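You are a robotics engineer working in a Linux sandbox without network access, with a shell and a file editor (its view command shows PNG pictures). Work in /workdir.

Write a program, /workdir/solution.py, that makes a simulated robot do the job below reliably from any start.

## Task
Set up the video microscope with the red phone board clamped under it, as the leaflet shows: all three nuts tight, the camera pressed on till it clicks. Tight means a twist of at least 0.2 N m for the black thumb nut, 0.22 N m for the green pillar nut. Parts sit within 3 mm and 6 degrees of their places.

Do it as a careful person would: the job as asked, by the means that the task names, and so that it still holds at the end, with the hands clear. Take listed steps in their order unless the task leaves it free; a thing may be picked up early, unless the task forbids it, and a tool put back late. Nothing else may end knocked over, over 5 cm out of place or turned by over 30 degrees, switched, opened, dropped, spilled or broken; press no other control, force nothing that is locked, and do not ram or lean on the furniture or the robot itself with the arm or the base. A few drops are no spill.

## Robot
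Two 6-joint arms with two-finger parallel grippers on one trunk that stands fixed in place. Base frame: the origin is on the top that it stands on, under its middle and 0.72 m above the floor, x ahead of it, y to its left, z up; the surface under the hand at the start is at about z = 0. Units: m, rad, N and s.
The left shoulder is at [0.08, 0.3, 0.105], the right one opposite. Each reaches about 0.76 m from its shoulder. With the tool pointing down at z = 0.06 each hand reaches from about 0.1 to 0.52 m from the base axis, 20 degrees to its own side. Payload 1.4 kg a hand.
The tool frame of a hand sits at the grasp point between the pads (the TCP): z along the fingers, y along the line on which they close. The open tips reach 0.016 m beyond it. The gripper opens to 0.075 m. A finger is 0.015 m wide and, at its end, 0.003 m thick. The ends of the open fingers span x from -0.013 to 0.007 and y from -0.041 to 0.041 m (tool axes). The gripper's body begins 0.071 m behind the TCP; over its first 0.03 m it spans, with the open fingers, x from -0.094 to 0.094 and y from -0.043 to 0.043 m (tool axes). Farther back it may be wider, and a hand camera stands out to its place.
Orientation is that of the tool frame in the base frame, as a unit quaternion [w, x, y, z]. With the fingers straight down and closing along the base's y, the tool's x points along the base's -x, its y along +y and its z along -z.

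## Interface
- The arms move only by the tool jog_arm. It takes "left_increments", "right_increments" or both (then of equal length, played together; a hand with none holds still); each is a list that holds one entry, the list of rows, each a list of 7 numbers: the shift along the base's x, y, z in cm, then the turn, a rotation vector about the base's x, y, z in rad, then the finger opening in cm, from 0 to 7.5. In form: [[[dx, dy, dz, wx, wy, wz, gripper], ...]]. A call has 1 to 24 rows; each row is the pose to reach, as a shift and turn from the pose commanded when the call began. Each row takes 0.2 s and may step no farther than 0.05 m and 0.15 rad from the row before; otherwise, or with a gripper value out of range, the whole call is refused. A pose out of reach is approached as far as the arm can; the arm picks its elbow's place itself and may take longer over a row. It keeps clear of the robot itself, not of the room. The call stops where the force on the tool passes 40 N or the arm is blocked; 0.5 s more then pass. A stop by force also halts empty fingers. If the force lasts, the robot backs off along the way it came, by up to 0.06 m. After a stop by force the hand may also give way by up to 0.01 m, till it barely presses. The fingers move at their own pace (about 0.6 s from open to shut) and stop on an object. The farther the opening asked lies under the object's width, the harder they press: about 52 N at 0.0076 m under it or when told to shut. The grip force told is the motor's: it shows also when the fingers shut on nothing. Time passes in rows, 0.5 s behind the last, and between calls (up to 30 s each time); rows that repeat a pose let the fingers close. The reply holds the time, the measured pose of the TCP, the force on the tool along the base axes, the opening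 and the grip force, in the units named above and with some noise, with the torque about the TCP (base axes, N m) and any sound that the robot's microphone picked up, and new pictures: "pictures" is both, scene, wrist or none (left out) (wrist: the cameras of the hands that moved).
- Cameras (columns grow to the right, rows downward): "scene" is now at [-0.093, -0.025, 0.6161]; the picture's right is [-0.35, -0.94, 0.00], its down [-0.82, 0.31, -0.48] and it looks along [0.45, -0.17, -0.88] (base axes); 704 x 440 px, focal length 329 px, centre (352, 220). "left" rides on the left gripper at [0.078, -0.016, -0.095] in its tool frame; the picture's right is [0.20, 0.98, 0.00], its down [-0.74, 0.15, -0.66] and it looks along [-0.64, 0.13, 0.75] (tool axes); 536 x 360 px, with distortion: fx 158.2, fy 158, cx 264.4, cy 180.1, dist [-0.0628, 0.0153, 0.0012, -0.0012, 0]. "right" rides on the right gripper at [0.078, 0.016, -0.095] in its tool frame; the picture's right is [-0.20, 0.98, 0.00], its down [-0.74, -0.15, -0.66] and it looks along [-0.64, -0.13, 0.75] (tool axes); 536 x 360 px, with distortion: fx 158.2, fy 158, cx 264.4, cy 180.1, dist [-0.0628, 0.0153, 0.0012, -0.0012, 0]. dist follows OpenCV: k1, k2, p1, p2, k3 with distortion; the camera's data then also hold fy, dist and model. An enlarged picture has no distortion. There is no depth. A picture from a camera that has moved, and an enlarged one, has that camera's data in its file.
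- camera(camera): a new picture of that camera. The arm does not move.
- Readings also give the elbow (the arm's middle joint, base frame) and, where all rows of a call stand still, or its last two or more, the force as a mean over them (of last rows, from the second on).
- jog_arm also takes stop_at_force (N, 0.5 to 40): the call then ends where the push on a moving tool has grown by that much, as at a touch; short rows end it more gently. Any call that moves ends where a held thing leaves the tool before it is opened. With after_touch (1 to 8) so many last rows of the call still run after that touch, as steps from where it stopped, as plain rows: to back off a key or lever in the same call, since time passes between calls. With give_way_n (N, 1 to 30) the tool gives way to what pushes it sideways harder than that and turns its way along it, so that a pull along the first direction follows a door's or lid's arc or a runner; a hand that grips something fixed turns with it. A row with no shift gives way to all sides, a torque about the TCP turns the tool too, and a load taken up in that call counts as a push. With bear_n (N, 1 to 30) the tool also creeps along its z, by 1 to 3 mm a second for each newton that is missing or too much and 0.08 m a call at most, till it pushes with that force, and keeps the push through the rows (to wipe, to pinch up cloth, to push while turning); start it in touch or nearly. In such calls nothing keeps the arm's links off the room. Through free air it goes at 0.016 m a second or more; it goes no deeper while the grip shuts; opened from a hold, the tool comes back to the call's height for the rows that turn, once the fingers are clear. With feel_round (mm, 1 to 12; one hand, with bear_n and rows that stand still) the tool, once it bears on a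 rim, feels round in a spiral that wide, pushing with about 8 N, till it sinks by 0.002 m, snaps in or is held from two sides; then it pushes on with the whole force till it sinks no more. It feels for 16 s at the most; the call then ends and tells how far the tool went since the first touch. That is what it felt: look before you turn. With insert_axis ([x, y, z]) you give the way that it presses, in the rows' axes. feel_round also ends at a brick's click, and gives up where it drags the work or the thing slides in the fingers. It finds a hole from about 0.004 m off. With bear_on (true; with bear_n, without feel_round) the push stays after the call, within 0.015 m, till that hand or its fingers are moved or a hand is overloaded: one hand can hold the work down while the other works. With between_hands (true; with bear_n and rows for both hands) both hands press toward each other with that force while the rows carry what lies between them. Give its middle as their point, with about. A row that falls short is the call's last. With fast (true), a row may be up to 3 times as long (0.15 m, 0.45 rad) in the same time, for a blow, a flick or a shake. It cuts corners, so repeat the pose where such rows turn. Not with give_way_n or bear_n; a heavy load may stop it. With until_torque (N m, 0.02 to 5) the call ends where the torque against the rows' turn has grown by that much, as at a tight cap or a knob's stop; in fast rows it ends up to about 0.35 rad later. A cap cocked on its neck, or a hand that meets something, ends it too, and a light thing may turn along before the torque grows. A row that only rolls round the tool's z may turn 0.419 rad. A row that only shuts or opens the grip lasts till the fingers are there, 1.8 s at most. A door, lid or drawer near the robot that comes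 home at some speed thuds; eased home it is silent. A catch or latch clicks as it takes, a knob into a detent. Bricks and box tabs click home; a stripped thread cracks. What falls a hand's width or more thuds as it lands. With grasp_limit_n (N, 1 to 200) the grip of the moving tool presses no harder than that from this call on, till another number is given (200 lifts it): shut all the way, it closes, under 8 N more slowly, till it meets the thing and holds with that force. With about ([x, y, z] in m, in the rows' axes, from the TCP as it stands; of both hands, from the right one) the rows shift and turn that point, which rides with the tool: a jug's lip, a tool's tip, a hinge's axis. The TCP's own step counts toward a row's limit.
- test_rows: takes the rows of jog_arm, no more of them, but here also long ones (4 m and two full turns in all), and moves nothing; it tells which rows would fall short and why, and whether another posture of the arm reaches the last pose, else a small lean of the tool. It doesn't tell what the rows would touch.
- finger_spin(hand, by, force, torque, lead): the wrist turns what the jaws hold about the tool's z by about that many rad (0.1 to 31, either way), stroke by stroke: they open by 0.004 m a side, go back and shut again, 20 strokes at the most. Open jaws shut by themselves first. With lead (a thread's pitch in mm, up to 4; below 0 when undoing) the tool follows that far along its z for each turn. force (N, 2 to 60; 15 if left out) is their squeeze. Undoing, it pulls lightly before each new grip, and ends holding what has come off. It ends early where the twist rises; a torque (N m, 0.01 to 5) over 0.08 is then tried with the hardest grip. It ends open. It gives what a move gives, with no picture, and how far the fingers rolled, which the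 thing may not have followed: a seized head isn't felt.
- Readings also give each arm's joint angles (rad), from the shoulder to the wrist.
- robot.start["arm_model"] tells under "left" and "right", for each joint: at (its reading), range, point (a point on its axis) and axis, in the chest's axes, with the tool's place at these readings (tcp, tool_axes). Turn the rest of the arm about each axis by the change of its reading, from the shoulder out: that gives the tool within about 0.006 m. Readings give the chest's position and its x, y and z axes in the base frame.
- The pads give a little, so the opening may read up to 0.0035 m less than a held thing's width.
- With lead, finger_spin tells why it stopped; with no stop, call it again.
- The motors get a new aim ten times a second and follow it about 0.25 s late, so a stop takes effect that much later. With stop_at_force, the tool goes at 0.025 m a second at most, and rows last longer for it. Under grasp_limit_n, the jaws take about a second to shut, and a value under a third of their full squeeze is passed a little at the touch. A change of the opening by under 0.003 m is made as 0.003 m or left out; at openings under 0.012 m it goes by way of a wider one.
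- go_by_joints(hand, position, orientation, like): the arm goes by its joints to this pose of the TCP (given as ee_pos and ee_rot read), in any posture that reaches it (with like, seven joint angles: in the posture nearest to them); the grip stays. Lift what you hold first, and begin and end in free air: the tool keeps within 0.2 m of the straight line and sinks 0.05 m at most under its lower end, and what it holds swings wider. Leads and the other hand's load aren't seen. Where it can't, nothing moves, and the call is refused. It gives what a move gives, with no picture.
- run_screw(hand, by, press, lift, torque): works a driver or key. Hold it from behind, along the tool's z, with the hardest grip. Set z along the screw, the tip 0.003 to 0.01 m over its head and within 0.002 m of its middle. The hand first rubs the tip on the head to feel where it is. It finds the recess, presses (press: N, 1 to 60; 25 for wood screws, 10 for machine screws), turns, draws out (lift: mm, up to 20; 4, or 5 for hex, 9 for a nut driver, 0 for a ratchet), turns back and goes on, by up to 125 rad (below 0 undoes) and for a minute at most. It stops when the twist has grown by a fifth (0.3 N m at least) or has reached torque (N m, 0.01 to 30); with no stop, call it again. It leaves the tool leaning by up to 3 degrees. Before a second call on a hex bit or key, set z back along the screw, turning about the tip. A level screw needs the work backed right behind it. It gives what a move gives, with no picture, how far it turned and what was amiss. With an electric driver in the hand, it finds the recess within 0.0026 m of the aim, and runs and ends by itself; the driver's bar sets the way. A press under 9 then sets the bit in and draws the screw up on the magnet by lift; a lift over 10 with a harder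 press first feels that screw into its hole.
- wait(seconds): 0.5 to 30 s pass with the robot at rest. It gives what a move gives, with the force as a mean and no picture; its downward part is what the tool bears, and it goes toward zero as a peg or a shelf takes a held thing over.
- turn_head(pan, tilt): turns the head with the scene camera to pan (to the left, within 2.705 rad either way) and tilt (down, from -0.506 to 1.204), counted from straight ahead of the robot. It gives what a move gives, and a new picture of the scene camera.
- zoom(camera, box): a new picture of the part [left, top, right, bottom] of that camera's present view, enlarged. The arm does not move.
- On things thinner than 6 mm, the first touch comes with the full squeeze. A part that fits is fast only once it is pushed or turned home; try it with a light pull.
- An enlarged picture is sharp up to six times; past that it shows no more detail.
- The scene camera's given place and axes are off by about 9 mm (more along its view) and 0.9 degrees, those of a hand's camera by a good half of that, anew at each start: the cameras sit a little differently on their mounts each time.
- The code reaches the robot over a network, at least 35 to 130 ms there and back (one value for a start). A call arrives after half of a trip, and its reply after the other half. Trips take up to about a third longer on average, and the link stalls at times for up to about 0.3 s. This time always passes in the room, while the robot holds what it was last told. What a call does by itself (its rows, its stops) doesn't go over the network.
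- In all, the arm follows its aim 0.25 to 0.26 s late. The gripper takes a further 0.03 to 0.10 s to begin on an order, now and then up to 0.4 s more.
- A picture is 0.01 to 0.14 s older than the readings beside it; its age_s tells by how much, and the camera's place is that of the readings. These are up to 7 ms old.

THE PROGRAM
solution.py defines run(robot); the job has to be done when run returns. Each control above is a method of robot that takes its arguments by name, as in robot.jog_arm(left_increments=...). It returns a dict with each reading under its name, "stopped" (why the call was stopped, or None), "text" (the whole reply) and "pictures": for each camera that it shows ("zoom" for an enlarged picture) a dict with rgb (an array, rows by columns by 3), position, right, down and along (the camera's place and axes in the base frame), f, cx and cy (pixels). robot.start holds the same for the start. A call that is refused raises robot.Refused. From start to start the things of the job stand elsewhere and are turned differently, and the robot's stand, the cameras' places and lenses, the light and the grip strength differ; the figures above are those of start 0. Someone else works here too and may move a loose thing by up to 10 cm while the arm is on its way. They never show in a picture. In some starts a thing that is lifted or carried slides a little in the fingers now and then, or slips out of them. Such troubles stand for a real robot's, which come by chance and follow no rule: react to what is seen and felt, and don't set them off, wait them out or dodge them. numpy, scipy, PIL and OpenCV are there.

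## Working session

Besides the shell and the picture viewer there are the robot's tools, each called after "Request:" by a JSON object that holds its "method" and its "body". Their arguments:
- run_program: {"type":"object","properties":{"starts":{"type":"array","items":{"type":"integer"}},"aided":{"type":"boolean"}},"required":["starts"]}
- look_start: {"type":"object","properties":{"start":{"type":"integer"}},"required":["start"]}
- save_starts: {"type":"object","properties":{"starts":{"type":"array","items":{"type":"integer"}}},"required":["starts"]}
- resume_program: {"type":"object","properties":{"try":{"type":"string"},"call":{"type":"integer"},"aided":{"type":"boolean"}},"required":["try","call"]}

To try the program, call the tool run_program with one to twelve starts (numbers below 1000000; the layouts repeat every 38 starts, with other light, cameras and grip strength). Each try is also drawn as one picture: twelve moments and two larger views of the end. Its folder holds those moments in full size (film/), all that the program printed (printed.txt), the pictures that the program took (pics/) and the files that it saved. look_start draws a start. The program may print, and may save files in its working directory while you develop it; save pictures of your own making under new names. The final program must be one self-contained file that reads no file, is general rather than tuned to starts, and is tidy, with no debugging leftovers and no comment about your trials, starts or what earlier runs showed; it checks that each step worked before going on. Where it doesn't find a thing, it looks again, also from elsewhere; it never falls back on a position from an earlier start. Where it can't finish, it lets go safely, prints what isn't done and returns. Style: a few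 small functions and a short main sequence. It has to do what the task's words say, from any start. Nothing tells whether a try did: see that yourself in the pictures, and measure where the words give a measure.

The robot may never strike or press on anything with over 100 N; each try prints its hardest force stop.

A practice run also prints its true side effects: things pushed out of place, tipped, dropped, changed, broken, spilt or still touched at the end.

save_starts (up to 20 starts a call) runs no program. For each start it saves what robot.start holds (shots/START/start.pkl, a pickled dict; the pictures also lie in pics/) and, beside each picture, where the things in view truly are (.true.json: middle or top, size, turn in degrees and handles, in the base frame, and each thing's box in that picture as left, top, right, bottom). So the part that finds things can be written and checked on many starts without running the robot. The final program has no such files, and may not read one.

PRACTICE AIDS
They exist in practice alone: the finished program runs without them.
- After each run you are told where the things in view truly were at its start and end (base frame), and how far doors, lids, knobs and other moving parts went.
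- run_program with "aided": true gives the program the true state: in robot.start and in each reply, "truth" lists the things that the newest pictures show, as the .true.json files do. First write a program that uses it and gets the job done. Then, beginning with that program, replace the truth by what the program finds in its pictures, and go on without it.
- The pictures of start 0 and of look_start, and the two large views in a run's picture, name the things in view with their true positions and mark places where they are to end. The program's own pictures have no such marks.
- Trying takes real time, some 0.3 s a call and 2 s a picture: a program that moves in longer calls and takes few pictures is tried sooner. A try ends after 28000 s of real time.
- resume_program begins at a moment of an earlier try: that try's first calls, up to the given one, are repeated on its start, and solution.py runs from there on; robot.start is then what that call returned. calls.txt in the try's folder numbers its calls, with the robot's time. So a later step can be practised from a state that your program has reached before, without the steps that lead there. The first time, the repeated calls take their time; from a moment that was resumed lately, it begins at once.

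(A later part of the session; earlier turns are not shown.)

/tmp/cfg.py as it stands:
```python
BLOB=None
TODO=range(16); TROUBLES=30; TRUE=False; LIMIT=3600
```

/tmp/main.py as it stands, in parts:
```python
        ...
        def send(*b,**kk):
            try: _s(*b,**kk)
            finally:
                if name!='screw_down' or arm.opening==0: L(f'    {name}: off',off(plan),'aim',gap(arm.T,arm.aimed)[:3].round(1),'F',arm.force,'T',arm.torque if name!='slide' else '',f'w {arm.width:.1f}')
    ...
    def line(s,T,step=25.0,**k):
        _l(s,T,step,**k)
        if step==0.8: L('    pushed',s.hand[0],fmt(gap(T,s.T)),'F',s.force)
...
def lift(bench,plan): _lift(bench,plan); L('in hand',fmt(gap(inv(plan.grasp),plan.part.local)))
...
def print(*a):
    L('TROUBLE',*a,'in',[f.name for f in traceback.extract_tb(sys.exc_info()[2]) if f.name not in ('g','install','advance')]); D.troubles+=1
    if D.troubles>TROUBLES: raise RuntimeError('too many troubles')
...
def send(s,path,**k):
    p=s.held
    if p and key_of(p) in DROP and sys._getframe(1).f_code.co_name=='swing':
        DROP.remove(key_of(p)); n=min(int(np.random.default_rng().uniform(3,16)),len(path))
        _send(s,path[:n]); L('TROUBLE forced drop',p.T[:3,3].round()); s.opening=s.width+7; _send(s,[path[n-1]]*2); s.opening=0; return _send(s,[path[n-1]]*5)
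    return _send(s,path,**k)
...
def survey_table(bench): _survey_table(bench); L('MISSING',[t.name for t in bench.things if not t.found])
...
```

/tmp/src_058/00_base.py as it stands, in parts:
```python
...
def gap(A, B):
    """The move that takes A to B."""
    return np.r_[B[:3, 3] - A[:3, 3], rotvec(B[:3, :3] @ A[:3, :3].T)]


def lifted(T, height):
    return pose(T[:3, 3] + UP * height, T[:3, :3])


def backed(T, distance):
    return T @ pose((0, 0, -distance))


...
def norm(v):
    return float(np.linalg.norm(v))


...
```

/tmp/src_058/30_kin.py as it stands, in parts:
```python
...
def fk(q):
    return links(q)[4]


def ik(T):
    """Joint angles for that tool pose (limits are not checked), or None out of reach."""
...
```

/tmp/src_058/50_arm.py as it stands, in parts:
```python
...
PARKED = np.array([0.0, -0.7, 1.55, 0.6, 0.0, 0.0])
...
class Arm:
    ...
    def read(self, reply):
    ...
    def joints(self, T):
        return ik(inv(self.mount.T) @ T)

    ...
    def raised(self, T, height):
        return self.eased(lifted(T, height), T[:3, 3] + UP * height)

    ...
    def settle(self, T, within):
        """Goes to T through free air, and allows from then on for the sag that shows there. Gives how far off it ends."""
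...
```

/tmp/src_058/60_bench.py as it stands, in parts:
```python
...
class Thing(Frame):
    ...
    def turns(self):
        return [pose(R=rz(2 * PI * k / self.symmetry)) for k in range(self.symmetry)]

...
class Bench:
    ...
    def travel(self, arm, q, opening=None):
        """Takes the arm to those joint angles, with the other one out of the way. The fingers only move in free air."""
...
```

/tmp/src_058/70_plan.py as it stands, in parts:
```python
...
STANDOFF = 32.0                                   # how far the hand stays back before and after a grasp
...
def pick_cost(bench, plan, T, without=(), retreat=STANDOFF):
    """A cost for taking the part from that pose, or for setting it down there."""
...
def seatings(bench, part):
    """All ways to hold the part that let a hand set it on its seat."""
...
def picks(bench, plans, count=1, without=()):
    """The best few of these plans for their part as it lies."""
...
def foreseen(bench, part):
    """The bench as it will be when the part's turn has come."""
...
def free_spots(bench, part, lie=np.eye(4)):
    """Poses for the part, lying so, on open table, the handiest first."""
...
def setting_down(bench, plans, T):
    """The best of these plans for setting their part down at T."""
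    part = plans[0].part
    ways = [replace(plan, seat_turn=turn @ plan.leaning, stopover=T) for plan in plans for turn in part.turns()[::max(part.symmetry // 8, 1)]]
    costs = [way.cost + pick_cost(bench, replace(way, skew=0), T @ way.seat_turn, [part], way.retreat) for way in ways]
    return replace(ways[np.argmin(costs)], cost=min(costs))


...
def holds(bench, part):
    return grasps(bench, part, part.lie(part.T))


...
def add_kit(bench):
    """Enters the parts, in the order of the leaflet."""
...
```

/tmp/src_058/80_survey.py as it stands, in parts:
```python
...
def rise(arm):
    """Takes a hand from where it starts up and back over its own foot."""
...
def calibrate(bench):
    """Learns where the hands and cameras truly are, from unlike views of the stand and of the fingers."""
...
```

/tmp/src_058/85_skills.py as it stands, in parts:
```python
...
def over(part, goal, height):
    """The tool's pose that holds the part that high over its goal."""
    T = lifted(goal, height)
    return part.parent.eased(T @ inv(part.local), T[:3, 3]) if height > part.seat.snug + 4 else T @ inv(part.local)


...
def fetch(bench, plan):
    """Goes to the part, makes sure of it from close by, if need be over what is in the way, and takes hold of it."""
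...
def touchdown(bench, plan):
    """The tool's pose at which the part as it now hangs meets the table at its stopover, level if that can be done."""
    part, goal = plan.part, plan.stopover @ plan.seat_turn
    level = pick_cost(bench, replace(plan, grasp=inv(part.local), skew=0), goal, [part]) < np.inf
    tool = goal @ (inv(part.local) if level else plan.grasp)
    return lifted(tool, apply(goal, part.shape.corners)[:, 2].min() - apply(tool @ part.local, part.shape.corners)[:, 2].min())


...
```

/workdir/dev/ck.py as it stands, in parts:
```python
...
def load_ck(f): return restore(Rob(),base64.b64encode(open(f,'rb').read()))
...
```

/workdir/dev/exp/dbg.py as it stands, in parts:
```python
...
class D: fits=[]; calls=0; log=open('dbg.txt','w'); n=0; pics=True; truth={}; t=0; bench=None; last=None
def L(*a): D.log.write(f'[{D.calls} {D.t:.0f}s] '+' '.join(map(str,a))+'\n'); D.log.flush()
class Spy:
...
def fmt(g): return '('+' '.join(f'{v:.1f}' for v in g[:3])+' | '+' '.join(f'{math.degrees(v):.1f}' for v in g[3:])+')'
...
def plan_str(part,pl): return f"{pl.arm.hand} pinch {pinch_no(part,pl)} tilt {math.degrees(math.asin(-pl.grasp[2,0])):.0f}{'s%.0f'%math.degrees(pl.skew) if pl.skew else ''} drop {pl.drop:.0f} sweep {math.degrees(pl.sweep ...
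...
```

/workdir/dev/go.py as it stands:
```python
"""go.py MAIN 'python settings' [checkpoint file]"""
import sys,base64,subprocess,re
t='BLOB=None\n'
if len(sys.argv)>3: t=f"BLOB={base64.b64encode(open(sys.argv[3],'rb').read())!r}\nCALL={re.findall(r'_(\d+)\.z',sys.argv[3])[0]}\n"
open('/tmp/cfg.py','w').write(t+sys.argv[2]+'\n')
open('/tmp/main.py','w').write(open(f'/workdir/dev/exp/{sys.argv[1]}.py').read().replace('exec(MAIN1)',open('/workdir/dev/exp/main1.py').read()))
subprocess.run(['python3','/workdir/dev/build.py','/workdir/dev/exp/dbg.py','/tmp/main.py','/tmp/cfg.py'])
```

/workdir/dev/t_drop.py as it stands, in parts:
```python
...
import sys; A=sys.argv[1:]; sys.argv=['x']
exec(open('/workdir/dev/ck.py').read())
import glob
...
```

```bash
cd /workdir; cat > /tmp/g85b.py <<'EOF'
exec(open('/workdir/dev/ck.py').read())
bench,stand,parts=load_ck('/workdir/runs/058_start85/ck_6_426.z')
part=parts[6]; arm=bench.arms[0]; out=[]
for pl in holds(bench,part):
    if pl.arm is not arm: continue
    for turn in part.turns():
        for skew in (0,0.25,-0.25,0.45,-0.45):
            w=replace(pl,skew=skew,pick_turn=turn); bench.least_room=-3.5
            c=pick_cost(bench,w,part.T@turn)
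            if c<np.inf:
                T=part.T@turn@w.approach; out.append((pl.cost+6*abs(skew)+c,plan_str(part,w),(arm.joints(T)-arm.offset).round(4).tolist(),round(w.opening)))
out.sort(); print(len(out)); open('/tmp/probes.py','w').write('PROBES='+repr([o[1:] for o in out[:45]]))
EOF
OMP_NUM_THREADS=1 python3 /tmp/g85b.py
cat > dev/exp/e58.py <<'EOF'
exec(MAIN1)
def lag(arm,tag):
    g=gap(fk(arm.reading),fk(arm.aim)); L('LAG',tag,f'{norm(g[:3]):.1f}',fmt(g),'joints',(1000*(arm.aim-arm.reading)).round(),'q',arm.q,'F',arm.force)
def probe(bench):
    arm=bench.arms[0]
    for name,q,opening in PROBES:
        q=np.array(q); T=fk(q); down=[ik(backed(T,b)) for b in np.arange(45,-13,-4.0)]
        if any(d is None for d in down): continue
        mid=np.r_[q[0],PARKED[1:5],q[5]]
        path=[*np.linspace(arm.aim,mid,4)[1:],*np.linspace(mid,down[0],7)[1:-1],*down]
        rows=[[*map(float,gap(fk(arm.aim),fk(p))*(0.1,0.1,0.1,1,1,1)),opening/10] for p in path]
        try: t=bench.robot.test_rows(left_increments=[rows])['text']
        except bench.robot.Refused as e: t='refused '+str(e)
        L('PROBE',name,q,len(rows),t[:700].replace('\n',' | '))
def run(robot):
    robot=Spy(robot)
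    try:
        D.bench=bench=Bench(robot); add_kit(bench); parts=bench.parts
        for arm in bench.arms: rise(arm)
        probe(bench)
        globals()['rise']=lambda arm: None
        survey_table(bench); calibrate(bench); part=parts[15]
        with foreseen(bench,part):
            plans=[p for p in seatings(bench,part) if p.arm is bench.arms[0]]; plan=picks(bench,plans)[0]; goal=plan.goal
            for p in plans[:8]: L('  option',plan_str(part,p))
            for p in [p for p in seatings(bench,part) if p.arm is bench.arms[1]][:4]: L('  option',plan_str(part,p))
        L('PLAN',plan_str(part,plan)); arm=plan.arm; bench.plan=plan
        fetch(bench,plan); lag(arm,'gripped'); lift(bench,plan); lag(arm,'lifted')
        _glide=arm.glide
        def glide(T):
            try: _glide(T)
            finally: lag(arm,'glide')
        arm.glide=glide
        _take=arm.take
        def take(r):
            _take(r)
            if r.get('stopped'): g=gap(fk(arm.reading),fk(arm.aim)); L('STOPPED',r['text'][:900].replace('\n',' | '))
        arm.take=take
        try:
            bench.travel(arm,arm.joints(over(part,goal,44))); lag(arm,'swung')
            for h in (44,24,22,10,0):
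                try: arm.settle(over(part,goal,h),1.5)
                except Trouble as t: L('TROUBLE',t); lag(arm,'after stop')
            arm.line(over(part,goal,44)); lag(arm,'up')
        except Trouble as t: L('TROUBLE',t)
        way=min((setting_down(bench,[plan],T) for T in free_spots(bench,part)),key=lambda w:w.cost)
        bench.travel(arm,arm.joints(arm.raised(touchdown(bench,way),STANDOFF))); lag(arm,'over spot')
        tool=touchdown(bench,way); arm.glide(lifted(tool,6))
        for d in range(0,60,3):
            try: arm.line(lifted(tool,-d),3.0); arm.send([arm.target]*6); lag(arm,f'press {d}')
            except Trouble as t: L('TROUBLE',t); break
        L('DONE')
    except Exception: L('FAILED',traceback.format_exc())
EOF
cat /tmp/probes.py >> dev/exp/e58.py; python3 dev/go.py e58 "TRUE=False; LIMIT=600; D.pics=False"
```

```text
40
2950 lines
```

Request:
{"method": "run_program", "body": {"starts": [81,85], "aided": true}}

```text
start 81: the program ran to its end; ended at 204 s after 163 calls; force stops 0; side effects: mi monitor is still touched; picture: runs/059_start81/film.png
truly, at the start (base frame, m): teal board cradle middle [0.151, 0.079, 0.004], turned -55.0 degrees; red phone board middle [0.293, 0.02, 0.01], turned -102.0 degrees; gold board clamp middle [0.339, 0.182, 0.004], turned 18.0 degrees; gold board clamp middle [0.268, 0.16, 0.004], turned 65.0 degrees; long black spacer middle [0.364, -0.037, 0.028], turned -120.0 degrees; short orange spacer middle [-0.014, -0.19, 0.01], turned -55.0 degrees; white ring lamp middle [0.284, -0.355, 0.011], turned -93.0 degrees; grey focus arm middle [0.107, -0.444, 0.02], turned -66.0 degrees; black zoom lens middle [0.239, -0.494, 0.043], turned -62.0 degrees; black monitor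 bracket middle [0.046, -0.559, 0.012], turned -177.0 degrees; thick silver washer middle [0.386, -0.229, 0.003], turned -61.0 degrees; small white monitor middle [0.419, 0.057, 0.043], turned -51.0 degrees; black thumb nut middle [0.351, -0.174, 0.008], turned -51.0 degrees; black thumb nut middle [0.003, -0.078, 0.008], turned 157.0 degrees; blue microscope camera middle [0.394, -0.47, 0.02], turned -133.0 degrees; green pillar nut middle [0.28, -0.607, 0.008], turned 27.0 degrees
truly, at the end (base frame, m): teal board cradle middle [0.151, 0.079, 0.004], turned -55.0 degrees; red phone board middle [0.293, 0.02, 0.01], turned -102.0 degrees; gold board clamp middle [0.339, 0.182, 0.004], turned 18.0 degrees; gold board clamp middle [0.268, 0.16, 0.004], turned 65.0 degrees; long black spacer middle [0.364, -0.037, 0.028], turned -120.0 degrees; short orange spacer middle [-0.014, -0.19, 0.01], turned -55.0 degrees; white ring lamp middle [0.284, -0.355, 0.011], turned -93.0 degrees; grey focus arm middle [0.107, -0.444, 0.02], turned -66.0 degrees; black zoom lens middle [0.239, -0.494, 0.043], turned -62.0 degrees; black monitor bracket middle [0.046, -0.559, 0.012], turned -177.0 degrees; small white monitor middle [0.528, 0.043, 0.045], turned -31.0 degrees; black thumb nut middle [0.351, -0.174, 0.008], turned -51.0 degrees; black thumb nut middle [0.003, -0.078, 0.008], turned 157.0 degrees; blue microscope camera middle [0.394, -0.47, 0.02], turned -133.0 degrees; green pillar nut middle [0.28, -0.607, 0.008], turned 27.0 degrees; monitor rest middle [0.416, 0.057, 0.009], turned -51.0 degrees

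start 85: the program ran to its end; ended at 223 s after 165 calls; force stops 0; side effects: mi monitor is still touched; picture: runs/059_start85/film.png
truly, at the start (base frame, m): teal board cradle middle [0.468, -0.009, 0.004], turned -37.0 degrees; red phone board middle [0.306, 0.141, 0.01], turned -61.0 degrees; gold board clamp middle [0.332, 0.272, 0.004], turned 118.0 degrees; gold board clamp middle [0.21, 0.062, 0.004], turned 48.0 degrees; long black spacer middle [0.066, 0.164, 0.028], turned 148.0 degrees; short orange spacer middle [0.587, 0.029, 0.01], turned 42.0 degrees; white ring lamp middle [0.461, -0.217, 0.011], turned -3.0 degrees; grey focus arm middle [0.263, -0.315, 0.02], turned -82.0 degrees; black zoom lens middle [0.359, -0.405, 0.043], turned 23.0 degrees; black monitor bracket middle [0.237, -0.502, 0.012], turned -89.0 degrees; thick silver washer middle [0.365, -0.251, 0.003], turned 118.0 degrees; small white monitor middle [0.53, 0.12, 0.043], turned -61.0 degrees; black thumb nut middle [0.421, 0.107, 0.008], turned 2.0 degrees; black thumb nut middle [0.052, 0.103, 0.008], turned -128.0 degrees; blue microscope camera middle [0.413, -0.491, 0.02], turned 25.0 degrees; green pillar nut middle [0.184, -0.231, 0.008], turned -100.0 degrees
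truly, at the end (base frame, m): teal board cradle middle [0.468, -0.009, 0.004], turned -37.0 degrees; red phone board middle [0.306, 0.141, 0.01], turned -61.0 degrees; gold board clamp middle [0.332, 0.272, 0.004], turned 118.0 degrees; gold board clamp middle [0.21, 0.062, 0.004], turned 48.0 degrees; long black spacer middle [0.066, 0.164, 0.028], turned 148.0 degrees; short orange spacer middle [0.587, 0.029, 0.01], turned 42.0 degrees; white ring lamp middle [0.461, -0.217, 0.011], turned -3.0 degrees; grey focus arm middle [0.263, -0.315, 0.02], turned -82.0 degrees; black zoom lens middle [0.359, -0.405, 0.043], turned 23.0 degrees; black monitor bracket middle [0.237, -0.502, 0.012], turned -89.0 degrees; thick silver washer middle [0.365, -0.251, 0.003], turned 118.0 degrees; small white monitor middle [0.538, 0.292, 0.039], turned -1.0 degrees; black thumb nut middle [0.421, 0.107, 0.008], turned 2.0 degrees; black thumb nut middle [0.052, 0.103, 0.008], turned -128.0 degrees; blue microscope camera middle [0.413, -0.491, 0.02], turned 25.0 degrees; green pillar nut middle [0.184, -0.231, 0.008], turned -100.0 degrees
```

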